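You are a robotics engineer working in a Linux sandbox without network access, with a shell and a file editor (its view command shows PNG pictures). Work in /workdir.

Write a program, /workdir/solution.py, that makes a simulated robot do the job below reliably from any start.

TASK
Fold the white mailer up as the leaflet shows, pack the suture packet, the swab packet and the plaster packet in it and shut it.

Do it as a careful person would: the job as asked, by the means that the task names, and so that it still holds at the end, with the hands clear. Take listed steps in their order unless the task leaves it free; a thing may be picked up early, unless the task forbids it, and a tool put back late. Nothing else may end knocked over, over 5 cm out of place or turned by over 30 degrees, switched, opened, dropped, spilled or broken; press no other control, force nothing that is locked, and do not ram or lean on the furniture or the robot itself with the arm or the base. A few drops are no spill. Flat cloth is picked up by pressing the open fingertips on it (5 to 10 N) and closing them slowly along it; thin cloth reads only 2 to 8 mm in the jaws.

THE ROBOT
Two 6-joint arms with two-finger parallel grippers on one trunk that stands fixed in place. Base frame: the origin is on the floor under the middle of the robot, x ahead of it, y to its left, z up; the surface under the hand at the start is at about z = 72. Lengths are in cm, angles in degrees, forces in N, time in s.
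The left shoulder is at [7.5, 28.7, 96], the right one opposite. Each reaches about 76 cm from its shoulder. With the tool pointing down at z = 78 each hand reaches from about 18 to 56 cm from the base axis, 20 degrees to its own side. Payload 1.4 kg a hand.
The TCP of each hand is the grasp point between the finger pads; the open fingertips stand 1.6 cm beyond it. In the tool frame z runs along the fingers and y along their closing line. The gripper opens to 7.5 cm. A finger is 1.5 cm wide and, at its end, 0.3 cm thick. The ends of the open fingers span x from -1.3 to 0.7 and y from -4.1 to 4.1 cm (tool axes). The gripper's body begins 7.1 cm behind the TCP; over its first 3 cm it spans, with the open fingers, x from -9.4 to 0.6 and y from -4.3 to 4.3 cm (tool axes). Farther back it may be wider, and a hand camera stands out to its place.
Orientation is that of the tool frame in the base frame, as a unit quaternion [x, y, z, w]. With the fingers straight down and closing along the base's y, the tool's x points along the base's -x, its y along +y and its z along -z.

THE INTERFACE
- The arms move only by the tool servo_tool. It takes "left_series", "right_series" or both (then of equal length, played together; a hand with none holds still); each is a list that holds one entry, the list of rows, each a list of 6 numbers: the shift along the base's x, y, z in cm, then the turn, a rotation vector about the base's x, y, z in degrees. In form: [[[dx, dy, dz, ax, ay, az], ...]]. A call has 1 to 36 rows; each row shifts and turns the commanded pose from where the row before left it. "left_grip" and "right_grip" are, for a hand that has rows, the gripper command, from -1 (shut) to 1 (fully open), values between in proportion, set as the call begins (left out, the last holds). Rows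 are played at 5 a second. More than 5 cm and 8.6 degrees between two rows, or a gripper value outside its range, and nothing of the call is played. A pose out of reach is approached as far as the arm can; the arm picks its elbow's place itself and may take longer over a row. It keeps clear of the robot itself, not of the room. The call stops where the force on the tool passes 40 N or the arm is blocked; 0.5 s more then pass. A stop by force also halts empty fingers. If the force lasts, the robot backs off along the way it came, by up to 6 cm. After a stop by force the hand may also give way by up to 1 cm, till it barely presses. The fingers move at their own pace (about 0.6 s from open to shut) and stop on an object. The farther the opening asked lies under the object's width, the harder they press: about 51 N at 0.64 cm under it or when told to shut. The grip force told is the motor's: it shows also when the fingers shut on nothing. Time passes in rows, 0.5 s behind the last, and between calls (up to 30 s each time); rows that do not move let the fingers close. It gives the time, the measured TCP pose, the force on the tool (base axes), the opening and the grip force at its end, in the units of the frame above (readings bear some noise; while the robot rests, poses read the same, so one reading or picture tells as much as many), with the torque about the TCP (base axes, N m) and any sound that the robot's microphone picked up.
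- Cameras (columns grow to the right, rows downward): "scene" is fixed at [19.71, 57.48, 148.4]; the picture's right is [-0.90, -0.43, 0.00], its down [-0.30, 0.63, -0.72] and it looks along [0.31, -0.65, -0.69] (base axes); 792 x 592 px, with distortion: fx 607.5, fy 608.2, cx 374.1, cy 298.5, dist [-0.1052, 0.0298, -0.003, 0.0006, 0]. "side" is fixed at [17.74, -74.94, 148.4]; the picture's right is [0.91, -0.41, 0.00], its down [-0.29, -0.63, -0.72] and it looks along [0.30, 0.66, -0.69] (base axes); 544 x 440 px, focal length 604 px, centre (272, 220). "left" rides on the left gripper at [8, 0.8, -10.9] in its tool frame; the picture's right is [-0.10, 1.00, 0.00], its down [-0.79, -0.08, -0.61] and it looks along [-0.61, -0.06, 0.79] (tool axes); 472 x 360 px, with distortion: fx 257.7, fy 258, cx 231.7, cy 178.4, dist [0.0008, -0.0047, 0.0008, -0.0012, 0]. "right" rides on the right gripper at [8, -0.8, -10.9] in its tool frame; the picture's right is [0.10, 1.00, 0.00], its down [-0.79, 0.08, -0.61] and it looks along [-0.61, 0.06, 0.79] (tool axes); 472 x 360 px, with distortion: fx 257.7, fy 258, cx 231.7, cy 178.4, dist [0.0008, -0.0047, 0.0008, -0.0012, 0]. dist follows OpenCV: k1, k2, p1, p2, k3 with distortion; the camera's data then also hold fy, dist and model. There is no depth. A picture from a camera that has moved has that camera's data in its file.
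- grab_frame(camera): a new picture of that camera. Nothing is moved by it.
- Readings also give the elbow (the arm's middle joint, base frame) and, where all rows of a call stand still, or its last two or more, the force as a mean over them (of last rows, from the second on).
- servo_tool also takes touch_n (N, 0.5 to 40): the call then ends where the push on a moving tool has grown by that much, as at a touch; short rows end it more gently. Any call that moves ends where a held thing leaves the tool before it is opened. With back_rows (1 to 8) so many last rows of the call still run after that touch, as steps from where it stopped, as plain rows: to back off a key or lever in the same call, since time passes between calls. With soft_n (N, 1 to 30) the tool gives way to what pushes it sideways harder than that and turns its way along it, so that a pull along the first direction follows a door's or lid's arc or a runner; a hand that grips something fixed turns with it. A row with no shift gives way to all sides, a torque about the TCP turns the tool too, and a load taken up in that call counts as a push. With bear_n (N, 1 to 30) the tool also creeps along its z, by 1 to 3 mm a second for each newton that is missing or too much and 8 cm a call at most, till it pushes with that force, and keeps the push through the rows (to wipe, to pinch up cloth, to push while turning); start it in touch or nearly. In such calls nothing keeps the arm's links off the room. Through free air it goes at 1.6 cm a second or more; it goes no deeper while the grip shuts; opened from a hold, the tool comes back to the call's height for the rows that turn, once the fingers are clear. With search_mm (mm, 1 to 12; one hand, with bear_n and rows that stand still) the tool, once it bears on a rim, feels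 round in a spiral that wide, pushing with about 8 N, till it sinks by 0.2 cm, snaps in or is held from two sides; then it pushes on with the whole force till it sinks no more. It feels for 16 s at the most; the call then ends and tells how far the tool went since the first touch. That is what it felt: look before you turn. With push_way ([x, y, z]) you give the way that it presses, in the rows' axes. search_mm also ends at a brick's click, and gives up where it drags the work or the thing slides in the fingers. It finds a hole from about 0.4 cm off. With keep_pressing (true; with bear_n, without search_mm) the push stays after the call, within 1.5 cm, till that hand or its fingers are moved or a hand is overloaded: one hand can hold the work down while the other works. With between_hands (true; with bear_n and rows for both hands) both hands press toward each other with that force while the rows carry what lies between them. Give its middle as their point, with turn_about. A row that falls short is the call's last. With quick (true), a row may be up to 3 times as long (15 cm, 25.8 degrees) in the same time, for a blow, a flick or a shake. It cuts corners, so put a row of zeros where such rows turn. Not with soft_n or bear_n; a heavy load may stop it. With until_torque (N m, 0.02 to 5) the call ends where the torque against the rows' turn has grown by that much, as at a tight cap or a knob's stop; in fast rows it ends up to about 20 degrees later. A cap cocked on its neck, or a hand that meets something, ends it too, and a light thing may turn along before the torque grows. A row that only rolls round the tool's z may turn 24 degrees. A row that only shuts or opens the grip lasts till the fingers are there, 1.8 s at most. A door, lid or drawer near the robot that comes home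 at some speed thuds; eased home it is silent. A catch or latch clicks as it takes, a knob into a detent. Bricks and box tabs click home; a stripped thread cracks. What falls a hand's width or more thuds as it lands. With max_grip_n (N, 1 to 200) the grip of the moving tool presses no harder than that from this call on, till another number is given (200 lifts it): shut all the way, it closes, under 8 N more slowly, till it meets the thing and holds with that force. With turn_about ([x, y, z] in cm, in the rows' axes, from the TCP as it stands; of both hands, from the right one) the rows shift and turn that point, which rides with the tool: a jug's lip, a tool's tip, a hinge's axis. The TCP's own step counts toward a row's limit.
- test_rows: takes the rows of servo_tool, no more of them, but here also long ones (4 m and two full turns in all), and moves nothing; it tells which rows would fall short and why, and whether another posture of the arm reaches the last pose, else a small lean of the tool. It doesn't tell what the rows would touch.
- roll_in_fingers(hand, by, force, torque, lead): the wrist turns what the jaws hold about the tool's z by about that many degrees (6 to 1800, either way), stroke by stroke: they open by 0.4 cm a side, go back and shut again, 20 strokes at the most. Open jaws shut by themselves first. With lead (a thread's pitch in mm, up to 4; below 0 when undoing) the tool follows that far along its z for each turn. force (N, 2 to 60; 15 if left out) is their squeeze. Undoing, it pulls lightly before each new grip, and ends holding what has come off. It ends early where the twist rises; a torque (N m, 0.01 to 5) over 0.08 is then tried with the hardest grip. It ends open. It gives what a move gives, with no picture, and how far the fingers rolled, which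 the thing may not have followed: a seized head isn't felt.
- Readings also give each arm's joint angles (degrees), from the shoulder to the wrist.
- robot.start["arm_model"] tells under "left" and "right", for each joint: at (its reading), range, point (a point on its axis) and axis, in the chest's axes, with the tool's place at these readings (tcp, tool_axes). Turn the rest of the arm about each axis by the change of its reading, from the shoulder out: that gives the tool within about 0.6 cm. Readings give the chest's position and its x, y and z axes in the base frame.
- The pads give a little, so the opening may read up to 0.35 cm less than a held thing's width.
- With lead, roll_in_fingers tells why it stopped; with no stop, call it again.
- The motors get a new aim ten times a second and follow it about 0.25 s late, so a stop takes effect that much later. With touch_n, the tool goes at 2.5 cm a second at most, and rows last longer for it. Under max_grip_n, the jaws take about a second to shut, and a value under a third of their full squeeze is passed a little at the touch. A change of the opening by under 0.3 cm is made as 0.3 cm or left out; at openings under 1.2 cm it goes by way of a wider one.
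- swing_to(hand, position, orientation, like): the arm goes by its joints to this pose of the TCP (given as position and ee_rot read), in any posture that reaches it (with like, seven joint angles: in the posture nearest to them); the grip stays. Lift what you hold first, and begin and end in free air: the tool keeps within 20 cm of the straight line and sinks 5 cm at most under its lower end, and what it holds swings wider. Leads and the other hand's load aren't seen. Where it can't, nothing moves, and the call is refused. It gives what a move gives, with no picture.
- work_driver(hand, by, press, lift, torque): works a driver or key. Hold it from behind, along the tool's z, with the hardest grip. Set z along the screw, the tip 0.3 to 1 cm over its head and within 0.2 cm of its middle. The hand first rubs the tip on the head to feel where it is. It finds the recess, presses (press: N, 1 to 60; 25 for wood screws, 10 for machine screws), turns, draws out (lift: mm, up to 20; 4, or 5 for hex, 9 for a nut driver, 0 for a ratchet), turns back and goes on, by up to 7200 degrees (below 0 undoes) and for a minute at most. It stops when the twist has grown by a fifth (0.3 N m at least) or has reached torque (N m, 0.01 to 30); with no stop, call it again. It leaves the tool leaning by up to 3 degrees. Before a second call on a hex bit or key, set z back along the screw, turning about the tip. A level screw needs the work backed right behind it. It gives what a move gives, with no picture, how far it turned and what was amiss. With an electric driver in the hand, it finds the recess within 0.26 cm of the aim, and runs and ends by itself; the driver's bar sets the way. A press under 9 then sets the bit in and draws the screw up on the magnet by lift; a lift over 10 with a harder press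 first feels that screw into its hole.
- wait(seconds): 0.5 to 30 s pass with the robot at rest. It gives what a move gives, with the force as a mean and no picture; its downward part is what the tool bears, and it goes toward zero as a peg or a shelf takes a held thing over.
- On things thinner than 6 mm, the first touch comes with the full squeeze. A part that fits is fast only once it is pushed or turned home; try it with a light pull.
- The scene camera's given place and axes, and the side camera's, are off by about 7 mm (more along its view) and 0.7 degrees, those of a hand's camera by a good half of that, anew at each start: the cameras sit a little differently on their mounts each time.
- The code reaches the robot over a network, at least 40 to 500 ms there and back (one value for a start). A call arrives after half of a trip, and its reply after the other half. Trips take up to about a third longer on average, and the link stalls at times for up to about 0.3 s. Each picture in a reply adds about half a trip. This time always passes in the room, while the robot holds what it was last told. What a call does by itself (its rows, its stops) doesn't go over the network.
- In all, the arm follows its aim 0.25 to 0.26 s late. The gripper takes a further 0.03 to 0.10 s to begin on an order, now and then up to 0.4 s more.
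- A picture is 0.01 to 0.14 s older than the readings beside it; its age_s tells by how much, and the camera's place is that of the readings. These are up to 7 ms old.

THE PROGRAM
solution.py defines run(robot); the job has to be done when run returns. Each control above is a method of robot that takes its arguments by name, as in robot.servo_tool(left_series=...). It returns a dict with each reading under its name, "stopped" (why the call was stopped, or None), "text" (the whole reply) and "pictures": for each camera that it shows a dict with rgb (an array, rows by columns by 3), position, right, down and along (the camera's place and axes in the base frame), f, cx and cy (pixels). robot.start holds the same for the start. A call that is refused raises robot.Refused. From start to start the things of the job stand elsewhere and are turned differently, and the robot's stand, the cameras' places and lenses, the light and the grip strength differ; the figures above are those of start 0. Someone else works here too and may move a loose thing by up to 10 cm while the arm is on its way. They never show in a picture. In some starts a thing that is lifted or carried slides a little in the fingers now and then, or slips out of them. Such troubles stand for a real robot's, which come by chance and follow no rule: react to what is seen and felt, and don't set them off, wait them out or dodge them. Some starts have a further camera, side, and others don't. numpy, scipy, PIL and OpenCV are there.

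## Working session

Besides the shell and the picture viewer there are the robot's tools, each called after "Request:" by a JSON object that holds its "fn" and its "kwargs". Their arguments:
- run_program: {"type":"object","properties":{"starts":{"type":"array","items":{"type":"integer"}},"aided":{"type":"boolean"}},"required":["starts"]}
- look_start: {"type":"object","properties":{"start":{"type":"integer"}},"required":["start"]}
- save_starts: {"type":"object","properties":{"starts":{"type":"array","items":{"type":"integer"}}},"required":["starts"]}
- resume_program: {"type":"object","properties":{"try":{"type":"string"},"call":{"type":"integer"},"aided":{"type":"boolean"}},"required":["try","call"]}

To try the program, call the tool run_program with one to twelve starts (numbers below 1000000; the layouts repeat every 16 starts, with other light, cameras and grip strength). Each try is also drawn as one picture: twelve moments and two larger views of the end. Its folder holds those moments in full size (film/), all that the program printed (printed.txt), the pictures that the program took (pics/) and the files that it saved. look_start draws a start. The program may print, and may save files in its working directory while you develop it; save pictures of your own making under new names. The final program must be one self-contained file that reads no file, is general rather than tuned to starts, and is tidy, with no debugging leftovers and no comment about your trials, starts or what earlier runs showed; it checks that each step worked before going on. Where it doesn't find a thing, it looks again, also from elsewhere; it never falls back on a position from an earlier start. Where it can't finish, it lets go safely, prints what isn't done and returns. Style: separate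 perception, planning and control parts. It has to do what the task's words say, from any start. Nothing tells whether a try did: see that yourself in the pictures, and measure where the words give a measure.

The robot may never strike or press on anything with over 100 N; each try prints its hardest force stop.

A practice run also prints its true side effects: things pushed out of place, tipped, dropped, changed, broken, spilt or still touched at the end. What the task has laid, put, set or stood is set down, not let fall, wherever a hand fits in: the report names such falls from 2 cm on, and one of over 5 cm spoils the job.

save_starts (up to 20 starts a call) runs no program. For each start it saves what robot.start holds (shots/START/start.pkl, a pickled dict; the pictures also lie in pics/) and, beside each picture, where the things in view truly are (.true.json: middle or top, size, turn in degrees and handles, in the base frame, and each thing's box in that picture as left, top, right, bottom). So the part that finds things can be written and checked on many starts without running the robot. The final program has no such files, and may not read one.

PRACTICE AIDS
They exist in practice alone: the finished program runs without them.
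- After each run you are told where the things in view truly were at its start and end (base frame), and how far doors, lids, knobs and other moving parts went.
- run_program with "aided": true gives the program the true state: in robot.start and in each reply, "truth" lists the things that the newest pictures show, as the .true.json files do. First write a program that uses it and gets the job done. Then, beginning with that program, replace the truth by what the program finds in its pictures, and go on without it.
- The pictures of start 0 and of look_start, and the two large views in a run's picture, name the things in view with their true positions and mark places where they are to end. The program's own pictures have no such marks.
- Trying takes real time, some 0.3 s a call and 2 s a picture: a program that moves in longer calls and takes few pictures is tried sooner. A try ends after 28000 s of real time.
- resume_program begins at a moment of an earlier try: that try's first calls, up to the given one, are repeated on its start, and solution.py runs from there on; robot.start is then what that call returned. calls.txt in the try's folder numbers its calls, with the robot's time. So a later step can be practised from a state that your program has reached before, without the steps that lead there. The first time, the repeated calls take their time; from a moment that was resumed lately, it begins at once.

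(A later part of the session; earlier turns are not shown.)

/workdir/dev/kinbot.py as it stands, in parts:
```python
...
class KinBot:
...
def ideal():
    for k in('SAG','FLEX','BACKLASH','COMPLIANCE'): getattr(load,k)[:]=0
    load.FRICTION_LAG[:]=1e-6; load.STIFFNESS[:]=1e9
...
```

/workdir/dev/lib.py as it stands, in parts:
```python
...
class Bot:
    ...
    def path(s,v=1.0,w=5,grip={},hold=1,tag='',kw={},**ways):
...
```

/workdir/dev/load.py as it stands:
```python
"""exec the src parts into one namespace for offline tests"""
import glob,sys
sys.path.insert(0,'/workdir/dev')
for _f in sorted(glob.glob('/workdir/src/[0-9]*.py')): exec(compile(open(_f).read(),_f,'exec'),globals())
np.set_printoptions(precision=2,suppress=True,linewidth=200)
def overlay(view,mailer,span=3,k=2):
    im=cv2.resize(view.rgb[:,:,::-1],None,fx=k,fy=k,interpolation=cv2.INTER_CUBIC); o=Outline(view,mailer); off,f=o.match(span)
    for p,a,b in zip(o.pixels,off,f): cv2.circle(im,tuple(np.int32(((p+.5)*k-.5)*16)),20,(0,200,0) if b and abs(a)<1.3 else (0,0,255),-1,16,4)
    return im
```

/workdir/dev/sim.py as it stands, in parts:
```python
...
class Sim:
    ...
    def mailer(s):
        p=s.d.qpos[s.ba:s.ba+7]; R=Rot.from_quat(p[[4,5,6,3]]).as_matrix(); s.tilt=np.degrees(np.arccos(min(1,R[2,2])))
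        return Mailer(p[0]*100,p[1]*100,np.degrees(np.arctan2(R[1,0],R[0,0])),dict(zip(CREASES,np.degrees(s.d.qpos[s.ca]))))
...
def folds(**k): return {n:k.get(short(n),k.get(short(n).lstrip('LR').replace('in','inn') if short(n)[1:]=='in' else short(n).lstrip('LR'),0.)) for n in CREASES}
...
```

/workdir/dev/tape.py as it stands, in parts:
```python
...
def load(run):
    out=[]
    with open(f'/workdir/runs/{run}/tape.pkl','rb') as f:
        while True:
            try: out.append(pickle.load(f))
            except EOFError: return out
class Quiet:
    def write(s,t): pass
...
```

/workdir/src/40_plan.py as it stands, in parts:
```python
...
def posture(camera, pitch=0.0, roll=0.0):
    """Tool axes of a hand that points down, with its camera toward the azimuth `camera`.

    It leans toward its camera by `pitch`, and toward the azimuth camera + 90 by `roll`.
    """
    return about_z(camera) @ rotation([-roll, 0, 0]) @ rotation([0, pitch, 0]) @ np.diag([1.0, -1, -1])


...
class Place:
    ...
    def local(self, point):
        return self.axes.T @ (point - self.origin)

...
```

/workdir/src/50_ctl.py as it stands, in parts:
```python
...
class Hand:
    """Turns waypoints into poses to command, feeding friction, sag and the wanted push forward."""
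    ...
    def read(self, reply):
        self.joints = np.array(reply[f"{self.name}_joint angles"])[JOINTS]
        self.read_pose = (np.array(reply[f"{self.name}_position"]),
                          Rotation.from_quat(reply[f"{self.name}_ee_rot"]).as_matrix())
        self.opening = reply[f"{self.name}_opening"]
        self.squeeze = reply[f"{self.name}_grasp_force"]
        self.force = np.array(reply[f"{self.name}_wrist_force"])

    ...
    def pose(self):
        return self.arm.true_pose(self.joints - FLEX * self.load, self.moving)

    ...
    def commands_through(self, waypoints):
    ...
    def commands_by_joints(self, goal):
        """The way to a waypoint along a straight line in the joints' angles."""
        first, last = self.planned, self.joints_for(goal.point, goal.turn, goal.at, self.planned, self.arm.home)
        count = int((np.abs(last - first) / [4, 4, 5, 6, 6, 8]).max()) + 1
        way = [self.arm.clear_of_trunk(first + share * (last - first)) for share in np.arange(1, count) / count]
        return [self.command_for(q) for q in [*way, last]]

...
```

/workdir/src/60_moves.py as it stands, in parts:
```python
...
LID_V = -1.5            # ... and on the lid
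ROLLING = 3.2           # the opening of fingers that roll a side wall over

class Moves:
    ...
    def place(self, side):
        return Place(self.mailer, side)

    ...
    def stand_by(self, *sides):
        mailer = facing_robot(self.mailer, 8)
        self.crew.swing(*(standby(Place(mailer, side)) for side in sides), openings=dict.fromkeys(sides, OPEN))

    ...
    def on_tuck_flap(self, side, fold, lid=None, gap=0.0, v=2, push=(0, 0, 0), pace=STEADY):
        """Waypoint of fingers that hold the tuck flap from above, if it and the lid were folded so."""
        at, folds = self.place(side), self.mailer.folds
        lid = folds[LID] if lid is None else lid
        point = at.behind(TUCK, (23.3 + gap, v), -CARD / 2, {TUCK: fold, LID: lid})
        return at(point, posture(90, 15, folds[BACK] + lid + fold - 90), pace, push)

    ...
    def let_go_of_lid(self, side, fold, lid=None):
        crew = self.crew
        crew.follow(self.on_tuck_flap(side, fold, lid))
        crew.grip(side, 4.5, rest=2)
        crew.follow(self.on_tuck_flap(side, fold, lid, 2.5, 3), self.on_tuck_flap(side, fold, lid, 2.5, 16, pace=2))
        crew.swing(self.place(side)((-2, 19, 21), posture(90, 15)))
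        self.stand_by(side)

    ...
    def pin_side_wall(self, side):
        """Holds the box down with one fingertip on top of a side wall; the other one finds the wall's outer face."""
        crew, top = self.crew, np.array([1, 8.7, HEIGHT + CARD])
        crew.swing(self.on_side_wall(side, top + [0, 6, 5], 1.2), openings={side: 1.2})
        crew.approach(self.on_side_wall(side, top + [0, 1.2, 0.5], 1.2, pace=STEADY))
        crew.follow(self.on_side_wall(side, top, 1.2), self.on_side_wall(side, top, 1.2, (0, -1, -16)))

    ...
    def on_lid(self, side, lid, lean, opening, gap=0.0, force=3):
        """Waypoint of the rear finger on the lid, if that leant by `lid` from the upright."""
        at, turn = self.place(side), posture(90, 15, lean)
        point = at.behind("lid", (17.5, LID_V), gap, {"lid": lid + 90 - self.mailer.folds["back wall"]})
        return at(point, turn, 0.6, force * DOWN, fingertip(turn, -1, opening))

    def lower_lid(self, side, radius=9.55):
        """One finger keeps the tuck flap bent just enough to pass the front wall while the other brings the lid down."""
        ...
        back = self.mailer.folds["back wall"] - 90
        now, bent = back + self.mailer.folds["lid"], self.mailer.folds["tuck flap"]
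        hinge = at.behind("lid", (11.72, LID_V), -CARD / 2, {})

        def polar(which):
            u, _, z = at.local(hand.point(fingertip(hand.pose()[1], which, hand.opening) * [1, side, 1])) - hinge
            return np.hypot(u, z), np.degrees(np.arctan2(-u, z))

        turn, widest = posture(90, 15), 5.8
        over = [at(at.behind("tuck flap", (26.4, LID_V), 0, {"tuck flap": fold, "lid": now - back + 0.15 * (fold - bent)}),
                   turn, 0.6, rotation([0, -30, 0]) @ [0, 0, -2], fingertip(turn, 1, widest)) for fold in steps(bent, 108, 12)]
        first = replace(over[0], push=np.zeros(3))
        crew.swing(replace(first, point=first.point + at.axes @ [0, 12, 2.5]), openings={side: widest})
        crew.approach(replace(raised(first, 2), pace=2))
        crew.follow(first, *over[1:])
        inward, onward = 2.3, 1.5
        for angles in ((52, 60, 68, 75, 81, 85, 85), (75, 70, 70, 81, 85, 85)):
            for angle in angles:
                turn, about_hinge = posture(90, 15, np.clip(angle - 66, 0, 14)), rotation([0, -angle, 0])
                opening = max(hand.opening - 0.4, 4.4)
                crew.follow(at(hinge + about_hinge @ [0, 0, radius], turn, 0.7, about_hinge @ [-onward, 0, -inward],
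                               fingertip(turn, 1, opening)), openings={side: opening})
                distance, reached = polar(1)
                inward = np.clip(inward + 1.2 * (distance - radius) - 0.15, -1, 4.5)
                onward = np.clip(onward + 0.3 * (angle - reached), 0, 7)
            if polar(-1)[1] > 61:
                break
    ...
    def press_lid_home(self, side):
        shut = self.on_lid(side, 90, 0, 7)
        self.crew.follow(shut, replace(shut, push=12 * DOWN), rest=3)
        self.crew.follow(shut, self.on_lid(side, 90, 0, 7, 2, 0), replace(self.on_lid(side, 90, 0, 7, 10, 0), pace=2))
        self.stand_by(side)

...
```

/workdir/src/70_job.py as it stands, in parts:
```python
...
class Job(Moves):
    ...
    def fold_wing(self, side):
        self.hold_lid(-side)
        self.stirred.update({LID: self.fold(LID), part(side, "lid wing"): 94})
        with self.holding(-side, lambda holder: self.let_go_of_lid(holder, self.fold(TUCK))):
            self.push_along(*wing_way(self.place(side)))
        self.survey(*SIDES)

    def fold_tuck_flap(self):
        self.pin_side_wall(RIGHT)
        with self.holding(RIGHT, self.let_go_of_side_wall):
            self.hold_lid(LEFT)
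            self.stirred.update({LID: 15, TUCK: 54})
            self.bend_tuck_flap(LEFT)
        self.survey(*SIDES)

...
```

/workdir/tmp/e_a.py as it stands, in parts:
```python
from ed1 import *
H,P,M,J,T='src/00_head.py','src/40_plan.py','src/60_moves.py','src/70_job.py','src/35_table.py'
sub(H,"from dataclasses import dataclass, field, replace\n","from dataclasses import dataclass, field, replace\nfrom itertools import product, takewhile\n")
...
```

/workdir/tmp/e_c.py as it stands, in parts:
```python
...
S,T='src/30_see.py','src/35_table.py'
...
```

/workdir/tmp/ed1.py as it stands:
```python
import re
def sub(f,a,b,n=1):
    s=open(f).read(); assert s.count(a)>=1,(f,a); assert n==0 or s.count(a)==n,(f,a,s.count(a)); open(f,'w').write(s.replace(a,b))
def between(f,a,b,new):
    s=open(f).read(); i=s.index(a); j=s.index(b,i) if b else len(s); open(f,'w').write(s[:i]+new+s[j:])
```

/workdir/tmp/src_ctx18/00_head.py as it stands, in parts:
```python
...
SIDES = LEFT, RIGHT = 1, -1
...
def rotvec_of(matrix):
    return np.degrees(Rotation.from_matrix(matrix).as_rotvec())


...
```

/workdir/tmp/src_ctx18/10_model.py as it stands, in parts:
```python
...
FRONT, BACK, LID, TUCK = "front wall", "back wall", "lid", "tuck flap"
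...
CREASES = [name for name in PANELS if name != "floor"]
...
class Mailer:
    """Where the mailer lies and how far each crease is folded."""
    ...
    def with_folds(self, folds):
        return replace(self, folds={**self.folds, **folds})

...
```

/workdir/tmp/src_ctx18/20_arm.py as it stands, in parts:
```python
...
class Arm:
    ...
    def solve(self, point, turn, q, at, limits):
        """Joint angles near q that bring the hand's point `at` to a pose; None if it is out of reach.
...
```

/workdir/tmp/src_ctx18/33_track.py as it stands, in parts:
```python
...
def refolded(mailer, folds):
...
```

```bash
cd /workdir; ls runs/055_start78 | head -20; sed -n '460,466p' runs/055_start78/calls.txt | cut -c1-700
```

```text
calls.txt
ck_0.pkl
ck_107.pkl
ck_121.pkl
ck_140.pkl
ck_162.pkl
ck_173.pkl
ck_185.pkl
ck_212.pkl
ck_243.pkl
ck_264.pkl
ck_341.pkl
ck_385.pkl
ck_403.pkl
ck_421.pkl
ck_441.pkl
ck_459.pkl
ck_477.pkl
ck_525.pkl
ck_54.pkl
460 1138.0 s servo_tool
461 1139.7 s servo_tool
462 1142.4 s servo_tool
463 1145.4 s servo_tool
464 1146.7 s servo_tool
465 1151.7 s servo_tool
466 1158.4 s servo_tool
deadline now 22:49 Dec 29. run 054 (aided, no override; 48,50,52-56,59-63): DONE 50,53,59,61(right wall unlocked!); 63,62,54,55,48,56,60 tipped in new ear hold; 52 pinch
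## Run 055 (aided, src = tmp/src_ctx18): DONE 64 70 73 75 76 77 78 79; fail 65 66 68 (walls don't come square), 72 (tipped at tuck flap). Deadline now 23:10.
```

```bash
cd /workdir; cat tmp/r3.py | head -60; cat dev/ck.py; grep -n "^46[0-5] " runs/055_start78/log.txt | cut -c1-250
```

```text
"kinematic dry run of the whole flow on the layouts; perception replaced by the truth"
import sys; sys.path.insert(0,'/workdir/dev')
from kinbot import *
from top import *
import load
ideal()
def dry(n,whole=False,T=None):
    T=T or truth(n); m=T['white mailer']; M=Mailer(*m['centre'][:2],wrapped(m['yaw']+90)); bot=KinBot(n); job=Job(bot); crew=job.crew
    W={p.name:replace(p,x=T[p.name]['centre'][0],y=T[p.name]['centre'][1],yaw=wrapped(T[p.name]['yaw'],180)) for p in PACKETS}; W0=dict(W); log=[]
    st=start(n); fixed=[View(st['pictures'][c]) for c in crew.fixed_cameras]
    for v in fixed: aim_roughly(v,M,3.2); fit_edges([v],M,(8,5,3,3),camera=(1,1))
    crew.look=lambda c:None
    def bearings():
        bot.label='cal'; crew.swing(*map(parked,SIDES))
        for side in SIDES: job.look_from(*calibration_looks(M,side),parked(side))
        job.mailer=M; job.look_over_table(); job.bare=bare_table(fixed,M); edge=[30.5,26.5,26.5,26,21,21,30.5,23,21,30.5,25,35.7,30,26,20.5,28.5][n%16]; job.bare&=MAP_X>edge+1; job.station=np.array([np.clip(edge+6.4,36,43),0,0])
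    def over():
        for side in SIDES: job.look_from(*table_looks(side))
        job.packets={k:W[k] for k in job.packets}
    def survey(*s): job.mailer=refolded(job.mailer.with_folds(job.stirred),{}); job.stirred={}
    job.get_bearings=bearings; job.look_over_table=over; job.survey=survey; job.check_hold=lambda *a:0
    load.find_packet=lambda v,p:(W[p.name],.1); load.shows_inside=lambda *a:True
    def wrap(name,after=None):
        f=getattr(job,name)
        def g(*a):
            bot.label=name; r=f(*a)
            if after: after(r,*a)
            return r
        setattr(job,name,g)
    def raked(r,side,p): W[p.name]=r; log.append('rake '+p.name[:3])
    def aside(r,name,_): W[name]=job.packets[name]; log.append(f'{name[:3]}->{W[name].x:.0f},{W[name].y:.0f}')
    wrap('rake',raked); wrap('move_aside',aside); wrap('drag',lambda r,s,sh:log.append(f'drag{s}')); wrap('pack'); wrap('slide',lambda r,w,a:log.append(f'slide{w[0].side}>{a.yaw:.0f}')); wrap('pinch_fold',lambda r,p,now:log.append(f'pin{p.side},{p.crease[1]},{p.camera},{p.pitch[1]}') if p.crease[0]<0 and now<5 else 0)
    wrap('reach_for',lambda r,name:log.append(f'p{r[1]}'))
    for k in 'crease_inner_wall raise_front_wall raise_back_wall fold_ears lock_side_wall fold_wing fold_tuck_flap lower_lid press_lid_home'.split(): wrap(k)
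    ch=job.crew.grip
    def grip(side,op,*a,**k): bot.hold[SIDE_NAME[side]]=.3; return ch(side,op,*a,**k)
    crew.grip=grip; bot.hold=dict(left=.3,right=.3)
    try:
        if whole: job.do()
        else:
            bearings(); job.stand_by(*SIDES); job.achieve('lay',job.is_in_place,job.put_in_place,tries=12); job.station[0]=max(41,job.station[0]); job.mailer=Mailer(job.station[0],0,0,{k:0 if k in(LID,TUCK) or 'wing' in k else 90 for k in CREASES})
            for k in list(job.packets): job.pack(k)
    except (Trouble,GiveUp) as e: log.append(f'FAIL {e}')
    # clearance of the standing box while fetching packets
    B={k:v for k,v in zip(PANELS,job.mailer.corners()) if k in('lid','left lid wing','right lid wing','tuck flap')}; near=(9,)
    if not whole:
      for _,l,q,g in bot.trace[::2]:
        if l in('pack','reach_for') and _>n_drag(bot):
            for h in q: near=min(near,geo.nearest({k:v for k,v in geo.arm_parts(geo.KIN[h],h,q[h],g[h]).items() if k!='upper'},B,3)[:3],key=lambda x:x[0])
    print(n,f't{bot.t:.0f} x{job.station[0]:.0f}',*log,{k:float(v) for k,v in bot.guard.items() if v<2},'box',np.round(near[0],1),near[1:],flush=True)
    im=from_above(fixed[0],fixed[0].rgb)[0][...,::-1].copy(); im[job.bare]=im[job.bare]*[.7,1,.7]; nd=needed_room(M,np.array([36,0,0])); im[nd]=im[nd]*[.8,.8,1]
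    im[cells_under([p.corners() for p in W.values()])]=255,0,0
    return cv2.resize(im[:19:-1,::-1],None,fx=1.5,fy=1.5)
def n_drag(bot): return max([t[0] for t in bot.trace if t[1]=='slide']+[0])+3
if __name__=='__main__':
    ims=[dry(int(n),'w' in sys.argv) for n in sys.argv[1:] if n!='w']
    while len(ims)%4: ims.append(ims[0]*0)
    cv2.imwrite(f'/workdir/tmp/m{int(sys.argv[1])//8}.png',np.vstack([np.hstack(ims[i:i+4]) for i in range(0,len(ims),4)]))
"""checkpoints: pickles whose classes are looked up by name in a given namespace"""
import pickle,types
def dump(obj,f,ns,spy=None):
    class P(pickle.Pickler):
        def persistent_id(s,o):
            if spy is not None and o is spy: return 'spy'
            if isinstance(o,(type,types.FunctionType)) and ns.get(o.__name__) is o and o.__module__==ns.get('__name__'): return o.__name__
    P(f,4).dump(obj); f.flush()
def load(f,ns,spy=None):
    class U(pickle.Unpickler):
        def persistent_load(s,n): return spy if n=='spy' else ns[n]
    return U(f).load()
def load_all(path,ns):
    out=[]
    with open(path,'rb') as f:
        while True:
            try: out.append(load(f,ns))
            except EOFError: return out
519:460 t1138 swing<hold_lid box 43.3 0.0 -4 |  | l [ 5.1 14.9 20. ] F[ 5 -2  1] op5.0 stops so far:1
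520:461 t1140 follow<approach box 43.3 0.0 -4 |  | l [ 5.1 11.3 20.2] F[ 7 -3  2] op5.0 stops so far:1
521:462 t1142 follow<hold_lid box 43.3 0.0 -4 |  | l [ 6.   1.6 18.2] F[ 3 -3  0] op5.0 stops so far:1
522:463 t1145 grip<hold_lid box 43.4 0.0 -4 |  | l [ 5.6  1.8 16.8] F[-5  2 -1] op0.2 g51 stops so far:1
523:464 t1147 follow<hold_lid box 43.4 0.0 -4 |  | l [ 5.7  1.7 16.7] F[-1 -1 -9] op0.2 g52 stops so far:1
524:465 t1152 swing<push_along box 43.4 0.0 -4 |  | r [ 2.  21.1 13.9] F[-1  0 -2] op0.0 stops so far:1
```

```bash
cd /workdir; cat dev/load.py; sed -n 1,60p dev/kinbot.py; cat > tmp/h1.py <<'E'
import sys; sys.path.insert(0,'/workdir/dev')
import load,ck,numpy as np
from load import *
np.set_printoptions(precision=2,suppress=True,linewidth=200)
run,n,side=sys.argv[1],sys.argv[2],int(sys.argv[3])
job,truth,start,_=ck.load(open(f'/workdir/runs/{run}/ck_{n}.pkl','rb'),vars(load),None)
h=job.crew.hands[side]; now=job.mailer.folds[TUCK]
h.commands_by_joints(job.place(side)((0, 19, 22), posture(90, 15))); h.commands_by_joints(job.on_tuck_flap(side, now, gap=2, v=15))
o=Hand.command_for
def f(self,q,*a,**k):
    r=o(self,q,*a,**k); print(q,self.moving); return r
Hand.command_for=f
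for g in (job.on_tuck_flap(side, now, gap=2, v=11.5),job.on_tuck_flap(side, now, gap=2, v=4, pace=1.5), job.on_tuck_flap(side, now)):
    h.commands_through([g]); print('-',job.place(side).local(g.point))
E
python3 tmp/h1.py 055_start78 459 1
```

```text
"""exec the src parts into one namespace for offline tests"""
import glob,sys
sys.path.insert(0,'/workdir/dev')
for _f in sorted(glob.glob('/workdir/src/[0-9]*.py')): exec(compile(open(_f).read(),_f,'exec'),globals())
np.set_printoptions(precision=2,suppress=True,linewidth=200)
def overlay(view,mailer,span=3,k=2):
    im=cv2.resize(view.rgb[:,:,::-1],None,fx=k,fy=k,interpolation=cv2.INTER_CUBIC); o=Outline(view,mailer); off,f=o.match(span)
    for p,a,b in zip(o.pixels,off,f): cv2.circle(im,tuple(np.int32(((p+.5)*k-.5)*16)),20,(0,200,0) if b and abs(a)<1.3 else (0,0,255),-1,16,4)
    return im
"""Kinematic stand-in: no physics, checks reach and guard distances, records the hands' hulls."""
import pickle
from load import *
import load,geo
class KinBot:
    class Refused(Exception): pass
    def __init__(s,n=10,check=True):
        s.st=pickle.load(open(f'/workdir/shots/{n}/start.pkl','rb')); s.arm={h:Arm(s.st,g) for h,g in(('left',1),('right',-1))}
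        s.q={h:np.array(s.st[h+'_joint angles'])[JOINTS] for h in s.arm}; s.cmd={h:a.pose(s.q[h]) for h,a in s.arm.items()}; s.g=dict(left=7.5,right=7.5); s.hold=dict(left=0,right=0)
        s.t=0; s.n=0; s.check=check; s.trace=[]; s.guard={}; s.label=''; s.start=dict(s.st,**s.reply())
    def reply(s,**more):
        r=dict(stopped=None,t=s.t,**more)
        for h,a in s.arm.items():
            p,R=a.pose(s.q[h]); r.update({h+'_position':p,h+'_ee_rot':Rotation.from_matrix(R).as_quat(),h+'_joint angles':np.insert(s.q[h],2,0),h+'_opening':max(s.g[h],s.hold[h]),h+'_wrist_force':np.zeros(3),h+'_grasp_force':10})
        return r
    def servo_tool(s,max_grip_n=None,**a):
        s.n+=1; H=[h for h in s.arm if h+'_series' in a]; n=len(a[H[0]+'_series'][0]); more={}; s.t+=n/5+.8
        for h in H:
            if h+'_grip' in a: s.g[h]=(a[h+'_grip']+1)*3.75
        for i in range(n):
            for h in H:
                r=np.array(a[h+'_series'][0][i]); s.cmd[h]=s.cmd[h][0]+r[:3],rotation(r[3:])@s.cmd[h][1]
                q=s.arm[h].solve(*s.cmd[h],s.q[h],np.zeros(3),s.arm[h].limits+[[-2],[2]])
                if q is None: more['out of reach']=1
                else: s.q[h]=q
            s.trace.append((s.n,s.label,dict(s.q),{h:max(s.g[h],s.hold[h]) for h in s.g}))
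            if s.check and (i%3==0 or i==n-1):
                A={h:geo.arm_parts(geo.KIN[h],h,s.q[h],s.g[h]) for h in s.q}
                for w in [geo.nearest(A['left'],A['right'],3)]+[geo.nearest({h[0]+k:v for k,v in A[h].items() if k!='upper'},{'beam':geo.BEAM},3) for h in H]:
                    if w[1]: k=(s.label,w[1],w[2]); s.guard[k]=min(s.guard.get(k,9),round(w[0],1))
        return s.reply(**more)
    def wait(s,seconds): s.t+=seconds; return s.reply()
def ideal():
    for k in('SAG','FLEX','BACKLASH','COMPLIANCE'): getattr(load,k)[:]=0
    load.FRICTION_LAG[:]=1e-6; load.STIFFNESS[:]=1e9
def low_shapes(bot,z=2.6):
    "xy hulls of the parts of the hands under z"
    out=[]
    for n,label,q,g in bot.trace:
        for h in q:
            p,R=bot.arm[h].pose(q[h])
            if p[2]>72+14: continue
            for k,v in geo.arm_parts(geo.KIN[h],h,q[h],g[h]).items():
                d=v[:,2]-72-z
                if d.min()<0:
                    a,b=v[d<0],v[d>=0]; pts=[a]
                    if len(b): t=((72+z-a[:,2])[:,None]/(b[None,:,2]-a[:,None,2]))[...,None]; pts.append((a[:,None]+t*(b[None]-a[:,None])).reshape(-1,3))
                    out.append((label,np.vstack(pts)))
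    return out
[ 19.05  45.06  50.39  78.73  73.31 -76.27] [ 1.  1. -1.  1.  1.  1.]
[ 20.09  45.82  49.02  79.06  73.38 -75.21] [ 1.  1. -1.  1.  1.  1.]
[ 21.11  46.66  47.49  79.46  73.46 -74.16] [ 1.  1. -1.  1.  1.  1.]
[ 22.12  47.6   45.77  79.95  73.54 -73.12] [ 1.  1. -1.  1.  1.  1.]
- [ 5.44 11.5  20.05]
[ 23.54  49.17  42.96  80.83  73.66 -71.65] [ 1.  1. -1.  1.  1.  1.]
[ 24.94  51.02  39.58  82.01  73.78 -70.22] [ 1.  1. -1.  1.  1.  1.]
[ 26.31  53.27  35.38  83.6   73.92 -68.81] [ 1.  1. -1.  1.  1.  1.]
[ 27.65  56.21  29.8   85.89  74.05 -67.44] [ 1.  1. -1.  1.  1.  1.]
[ 28.97  57.51  27.33  86.    74.21 -66.  ] [ 1.  1. -1.  1.  1.  1.]
[ 30.26  58.8   24.88  86.    74.38 -64.58] [ 1.  1. -1.  1.  1.  1.]
- [ 5.44  4.   20.05]
[ 30.94  60.41  23.31  86.    74.46 -63.92] [ 1.  1. -1.  1.  1.  1.]
[ 31.6   61.88  22.    85.79  74.54 -63.27] [ 1.    1.   -1.   -0.07  1.    1.  ]
[ 32.26  62.68  22.    84.8   74.6  -62.61] [ 1.  1. -1. -1.  1.  1.]
- [ 5.45  2.   18.05]
```

```bash
cd /workdir; cat > tmp/h2.py <<'E'
import sys; sys.path.insert(0,'/workdir/dev')
from kinbot import *
import load
ideal()
def test(x,y,yaw,steps_):
    bot=KinBot(10,check='c' in sys.argv); job=Job(bot); crew=job.crew
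    f={k:90 for k in CREASES}; f.update({LID:0,TUCK:0,'left lid wing':0,'right lid wing':0,FRONT:87,BACK:87})
    job.mailer=Mailer(x,y,yaw,f); bot.hold=dict(left=.3,right=.3)
    def survey(*s): job.mailer=refolded(job.mailer.with_folds(job.stirred),{}); job.stirred={}
    job.survey=survey
    def wrap(name):
        f=getattr(job,name)
        def g(*a):
            old=bot.label; bot.label=name+str(a[0] if a and isinstance(a[0],int) else ''); 
            try: return f(*a)
            finally: bot.label=old
        setattr(job,name,g)
    for k in 'hold_lid let_go_of_lid bend_tuck_flap push_along pin_side_wall let_go_of_side_wall lower_lid press_lid_home stand_by'.split(): wrap(k)
    job.stand_by(*SIDES); bot.trace=[]
    try:
        job.fold_wing(LEFT); job.fold_wing(RIGHT); job.fold_tuck_flap(); job.pin_side_wall(RIGHT)
        job.lower_lid(LEFT)
    except Trouble as e: print('T',e)
    job.press_lid_home(LEFT)
    out={}
    for n,l,q,g in bot.trace:
        for h in q:
            lim=bot.arm[h].limits; m=np.minimum(q[h]-lim[0],lim[1]-q[h]); k=(l,h[0]); out[k]=np.minimum(out.get(k,999),m)
    print(x,y,yaw,*[f"{l}/{h}:"+','.join(f'j{i}={v:.0f}' for i,v in enumerate(m) if v<(12 if i==2 else 5)) for (l,h),m in out.items() if m[2]<12 or m.min()<5],{k:float(v) for k,v in bot.guard.items() if v<2})
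print(KinBot(10).arm['left'].limits)
for p in ((42,0,0),(44.5,0,0),(44.7,-4,9),(44.7,4,-9),(41,4,9),(41,-4,-9)): test(*p)
E
python3 tmp/h2.py
```

```text
[[-148.  -88.   20.  -88.    2. -118.]
 [ 173.  118.  175.   88.  178.  118.]]Traceback (most recent call last):
  File "/workdir/tmp/h2.py", line 31, in <module>
    for p in ((42,0,0),(44.5,0,0),(44.7,-4,9),(44.7,4,-9),(41,4,9),(41,-4,-9)): test(*p)
                                                                                ~~~~^^^^
TypeError: test() missing 1 required positional argument: 'steps_'
```

```bash
cd /workdir; sed -i 's/def test(x,y,yaw,steps_)/def test(x,y,yaw)/' tmp/h2.py; python3 tmp/h2.py
```

```text
[[-148.  -88.   20.  -88.    2. -118.]
 [ 173.  118.  175.   88.  178.  118.]]
42 0 0 hold_lid-1/r:j2=4,j3=2 push_along/l:j2=4,j3=2 push_along/r:j2=4,j3=2 stand_by1/r:j2=4,j3=2 let_go_of_lid-1/r:j2=4,j3=2 stand_by-1/l:j2=4,j3=2 hold_lid1/l:j2=4,j3=2 let_go_of_lid1/l:j2=4,j3=2 bend_tuck_flap1/l:j2=4,j3=2 lower_lid1/l:j2=6,j3=2 {}
44.5 0 0 hold_lid-1/r:j2=2,j3=2 push_along/l:j2=2 push_along/r:j2=2 stand_by1/r:j2=2 let_go_of_lid-1/r:j2=2,j3=2 stand_by-1/l:j2=2 hold_lid1/l:j2=2,j3=2 let_go_of_lid1/l:j2=2,j3=2 bend_tuck_flap1/l:j2=2 lower_lid1/l:j2=2,j3=2 {}
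44.7 -4 9 hold_lid-1/r:j2=3,j3=2 push_along/l:j2=2 push_along/r:j2=3,j3=2 stand_by1/r:j2=3,j3=2 let_go_of_lid-1/r:j2=3,j3=2 stand_by-1/l:j2=2 hold_lid1/l:j2=2,j3=2 let_go_of_lid1/l:j2=2 bend_tuck_flap1/l:j2=2 lower_lid1/l:j2=2,j3=2 {}
44.7 4 -9 hold_lid-1/r:j2=2,j3=2 push_along/l:j2=3,j3=2 push_along/r:j2=2 stand_by1/r:j2=2 let_go_of_lid-1/r:j2=2 stand_by-1/l:j2=3,j3=2 hold_lid1/l:j2=3,j3=2 let_go_of_lid1/l:j2=3,j3=2 bend_tuck_flap1/l:j2=3,j3=2 lower_lid1/l:j2=10,j3=2 {}
41 4 9 hold_lid-1/r:j2=2,j3=2 push_along/r:j2=2 stand_by1/r:j2=2 let_go_of_lid-1/r:j2=2,j3=2 let_go_of_lid1/l:j2=6 bend_tuck_flap1/l:j3=2 {}
41 -4 -9 push_along/l:j2=2 stand_by-1/l:j2=2 hold_lid1/l:j2=2,j3=2 let_go_of_lid1/l:j2=2,j3=2 bend_tuck_flap1/l:j2=2 lower_lid1/l:j2=2,j3=2 {}
```

```bash
cd /workdir; cat > tmp/ed2.py <<'E'
from ed1 import *
f='src/60_moves.py'
s=open(f).read()
s=s.replace("posture(90, 15, folds[BACK]","posture(90, LID_PITCH, folds[BACK]").replace("(0, 19, 22), posture(90, 15))","(0, 19, 22), posture(90, LID_PITCH))").replace("(-2, 19, 21), posture(90, 15))","(-2, 19, 21), posture(90, LID_PITCH))")
s=s.replace("posture(90, 15, lean)","posture(90, LID_PITCH, lean)").replace("turn, widest = posture(90, 15), 5.8","turn, widest = posture(90, LID_PITCH), 5.8").replace("posture(90, 15, np.clip(angle","posture(90, LID_PITCH, np.clip(angle")
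s=s.replace("ROLLING = 3.2 ","LID_PITCH = 30          # of a hand at the standing lid, which is near the end of its reach\nROLLING = 3.2 ")
open(f,'w').write(s)
E
PYTHONPATH=tmp python3 tmp/ed2.py; grep -n "posture(90, 15" src/60_moves.py; sed -i 's/^ideal()/ideal(); load.LID_PITCH=float(sys.argv[1])/; s/^print(KinBot.*//' tmp/h2.py; for p in 25 30 35; do echo == $p; python3 tmp/h2.py $p; done
```

```text
== 25
42 0 0 let_go_of_lid1/l:j2=10 bend_tuck_flap1/l:j3=2 {}
44.5 0 0 hold_lid-1/r:j2=2,j3=2 push_along/l:j2=2 push_along/r:j2=2 stand_by1/r:j2=2 let_go_of_lid-1/r:j2=2,j3=4 stand_by-1/l:j2=2 hold_lid1/l:j2=2,j3=2 let_go_of_lid1/l:j2=2,j3=4 bend_tuck_flap1/l:j2=2,j3=4 {}
44.7 -4 9 hold_lid-1/r:j2=4,j3=2 push_along/l:j2=2 push_along/r:j2=4,j3=2 stand_by1/r:j2=4,j3=2 let_go_of_lid-1/r:j2=4,j3=2 stand_by-1/l:j2=2 hold_lid1/l:j2=2 let_go_of_lid1/l:j2=2 bend_tuck_flap1/l:j2=2 lower_lid1/l:j2=2 {}
44.7 4 -9 hold_lid-1/r:j2=2 push_along/l:j2=4,j3=2 push_along/r:j2=2 stand_by1/r:j2=2 let_go_of_lid-1/r:j2=2 stand_by-1/l:j2=4,j3=2 hold_lid1/l:j2=4,j3=2 let_go_of_lid1/l:j2=4,j3=2 bend_tuck_flap1/l:j2=4,j3=2 {}
41 4 9 hold_lid-1/r:j2=2,j3=2 push_along/r:j2=2 stand_by1/r:j2=2 let_go_of_lid-1/r:j2=2,j3=2 let_go_of_lid1/l:j2=2 bend_tuck_flap1/l:j3=2 {}
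41 -4 -9 push_along/l:j2=2 stand_by-1/l:j2=2 hold_lid1/l:j2=2,j3=2 let_go_of_lid1/l:j2=2,j3=2 bend_tuck_flap1/l:j2=2,j3=4 lower_lid1/l:j2=8 {}
== 30
42 0 0 let_go_of_lid1/l:j2=9 bend_tuck_flap1/l:j3=2 {}
44.5 0 0 hold_lid-1/r:j2=5,j3=4 push_along/l:j2=9 push_along/r:j2=9 stand_by1/r:j2=9 let_go_of_lid-1/r:j2=2,j3=4 stand_by-1/l:j2=9 hold_lid1/l:j2=5,j3=4 let_go_of_lid1/l:j2=2,j3=4 bend_tuck_flap1/l:j2=9,j3=3 {}
44.7 -4 9 hold_lid-1/r:j2=5,j3=2 push_along/r:j2=4,j3=2 stand_by1/r:j2=5,j3=2 let_go_of_lid-1/r:j2=5,j3=2 let_go_of_lid1/l:j2=6 {}
44.7 4 -9 push_along/l:j2=4,j3=2 let_go_of_lid-1/r:j2=6 stand_by-1/l:j2=5,j3=2 hold_lid1/l:j2=5,j3=2 let_go_of_lid1/l:j2=5,j3=2 bend_tuck_flap1/l:j2=5,j3=2 {}
41 4 9 hold_lid-1/r:j2=2,j3=2 push_along/r:j2=2 stand_by1/r:j2=2 let_go_of_lid-1/r:j2=2,j3=2 let_go_of_lid1/l:j2=2 bend_tuck_flap1/l:j3=2 {}
41 -4 -9 push_along/l:j2=2 stand_by-1/l:j2=2 hold_lid1/l:j2=2,j3=2 let_go_of_lid1/l:j2=2,j3=2 bend_tuck_flap1/l:j2=2,j3=3 {}
== 35
42 0 0 let_go_of_lid1/l:j2=9 bend_tuck_flap1/l:j3=2 {}
44.5 0 0 bend_tuck_flap1/l:j3=2 {}
44.7 -4 9 hold_lid-1/r:j2=5,j3=2 push_along/r:j2=4,j3=2 stand_by1/r:j2=5,j3=2 let_go_of_lid-1/r:j2=5,j3=2 {}
44.7 4 -9 push_along/l:j2=4,j3=2 stand_by-1/l:j2=5,j3=2 hold_lid1/l:j2=5,j3=2 let_go_of_lid1/l:j2=5,j3=2 bend_tuck_flap1/l:j2=5,j3=2 {}
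41 4 9 hold_lid-1/r:j2=10,j3=5 let_go_of_lid-1/r:j2=2,j3=2 let_go_of_lid1/l:j2=2 bend_tuck_flap1/l:j3=2 {}
41 -4 -9 hold_lid1/l:j2=10,j3=5 let_go_of_lid1/l:j2=2,j3=2 bend_tuck_flap1/l:j3=2 {}
```

```bash
cd /workdir; cat > tmp/h3.py <<'E'
import sys; sys.path.insert(0,'/workdir/dev')
from kinbot import *
import load
ideal()
for pitch in (15,25,30,35,40):
  load.LID_PITCH=pitch; print('pitch',pitch)
  for x,y,yaw in ((42,0,0),(44,0,-3),(44.7,4,-9),(41,4,9),(41,-4,-9)):
    bot=KinBot(10,False); job=Job(bot); f={k:90 for k in CREASES}; f.update({LID:0,TUCK:0,FRONT:87,BACK:87}); job.mailer=Mailer(x,y,yaw,f); arm=job.crew.hands[1].arm; q=arm.home; out=[]
    for fold,lid in [(fold,np.interp(fold,(40,120),(0,-28))) for fold in (0,30,60,90,120)]+[(58,0),(46,20),(35,38)]:
        g=job.on_tuck_flap(1,fold,lid); q2=arm.solve(g.point,g.turn,q,g.at,arm.limits)
        if q2 is None: out.append('X'); continue
        q=q2; e=g.turn.T@rotvec_of(g.turn@arm.pose(q)[1].T); out.append(f'e{q[2]:.0f} w{q[3]:.0f} '+(str(np.round(e).astype(int)) if np.abs(e).max()>.5 else ''))
    print(' ',x,y,yaw,' | '.join(out))
E
python3 tmp/h3.py
```

```text
pitch 15
  42 0 0 e22 w86 [4 0 6] | e89 w32  | e113 w-6  | e124 w-44  | e122 w-84  | e120 w-15  | e132 w-33  | e140 w-52 
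  44 0 -3 e22 w83 [ 6  3 -1] | e83 w33  | e110 w-6  | e121 w-44  | e119 w-82  | e117 w-16  | e130 w-34  | e139 w-54 
  44.7 4 -9 e22 w86 [7 1 3] | e89 w32  | e116 w-10  | e127 w-49  | e124 w-86  | e124 w-20  | e138 w-40  | e148 w-63 
  41 4 9 e53 w74  | e99 w29  | e120 w-6  | e131 w-46  | e129 w-86 [-1  0  0] | e126 w-14  | e136 w-30  | e143 w-48 
  41 -4 -9 e22 w82 [ 7  4 -1] | e82 w34  | e109 w-6  | e120 w-44  | e118 w-81  | e116 w-15  | e129 w-34  | e138 w-54 
pitch 25
  42 0 0 e41 w75  | e98 w22  | e120 w-15  | e130 w-52  | e127 w-86 [-1  0  0] | e127 w-24  | e139 w-42  | e146 w-62 
  44 0 -3 e22 w83 [2 1 0] | e92 w25  | e116 w-14  | e126 w-50  | e123 w-85  | e123 w-23  | e136 w-42  | e145 w-63 
  44.7 4 -9 e24 w86 [3 1 0] | e94 w26  | e120 w-15  | e130 w-53  | e127 w-86 [-1  0  0] | e127 w-25  | e142 w-45  | e152 w-68 
  41 4 9 e67 w62  | e108 w19  | e128 w-16  | e137 w-54  | e135 w-86 [-4 -1  0] | e134 w-25  | e144 w-42  | e150 w-61 
  41 -4 -9 e22 w83 [2 1 0] | e90 w25  | e115 w-13  | e125 w-50  | e122 w-84  | e122 w-23  | e135 w-42  | e144 w-62 
pitch 30
  42 0 0 e51 w68  | e101 w18  | e123 w-19  | e132 w-55  | e129 w-86 [-2  0  0] | e129 w-28  | e141 w-46  | e149 w-67 
  44 0 -3 e25 w82  | e95 w21  | e118 w-17  | e128 w-53  | e124 w-86  | e125 w-27  | e138 w-46  | e147 w-66 
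  44.7 4 -9 e25 w86 [1 0 0] | e96 w24  | e121 w-16  | e131 w-54  | e128 w-86 [-1  0  0] | e129 w-27  | e143 w-47  | e153 w-71 
  41 4 9 e73 w56  | e112 w14  | e131 w-21  | e140 w-58  | e138 w-86 [-5 -1  0] | e137 w-30  | e147 w-47  | e154 w-67 
  41 -4 -9 e22 w83 [1 0 0] | e94 w21  | e117 w-17  | e126 w-52  | e123 w-85  | e124 w-26  | e137 w-45  | e146 w-66 
pitch 35
  42 0 0 e58 w62  | e104 w14  | e125 w-22  | e133 w-57  | e130 w-86 [-2  0  0] | e132 w-32  | e143 w-50  | e151 w-71 
  44 0 -3 e39 w73  | e98 w17  | e120 w-20  | e129 w-55  | e125 w-86  | e127 w-30  | e140 w-49  | e149 w-70 
  44.7 4 -9 e25 w86  | e97 w22  | e121 w-18  | e131 w-55  | e128 w-86 [-1  0  0] | e129 w-28  | e144 w-49  | e154 w-72 
  41 4 9 e79 w51  | e115 w9  | e134 w-25  | e142 w-62  | e140 w-86 [-6 -1  0] | e140 w-34  | e150 w-52  | e157 w-73 
  41 -4 -9 e35 w75  | e97 w18  | e119 w-20  | e128 w-54  | e124 w-86  | e126 w-29  | e139 w-48  | e148 w-69 
pitch 40
  42 0 0 e64 w56  | e107 w9  | e127 w-26  | e134 w-60  | e131 w-86 [-3  0  0] | e133 w-35  | e145 w-54  | e153 w-75 
  44 0 -3 e48 w66  | e100 w14  | e121 w-23  | e129 w-56  | e126 w-86 [-1  0  0] | e128 w-33  | e141 w-52  | e150 w-73 
  44.7 4 -9 e34 w81  | e98 w20  | e122 w-19  | e130 w-55  | e127 w-86 [-1  0  0] | e129 w-30  | e143 w-50  | e153 w-73 
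  41 4 9 e84 w45  | e119 w5  | e136 w-29  | e143 w-65  | e141 w-86 [-6 -1  1] | e142 w-38  | e152 w-56  | e159 w-78 
  41 -4 -9 e45 w68  | e99 w14  | e120 w-23  | e128 w-56  | e124 w-86  | e127 w-32  | e140 w-51  | e149 w-72 
```

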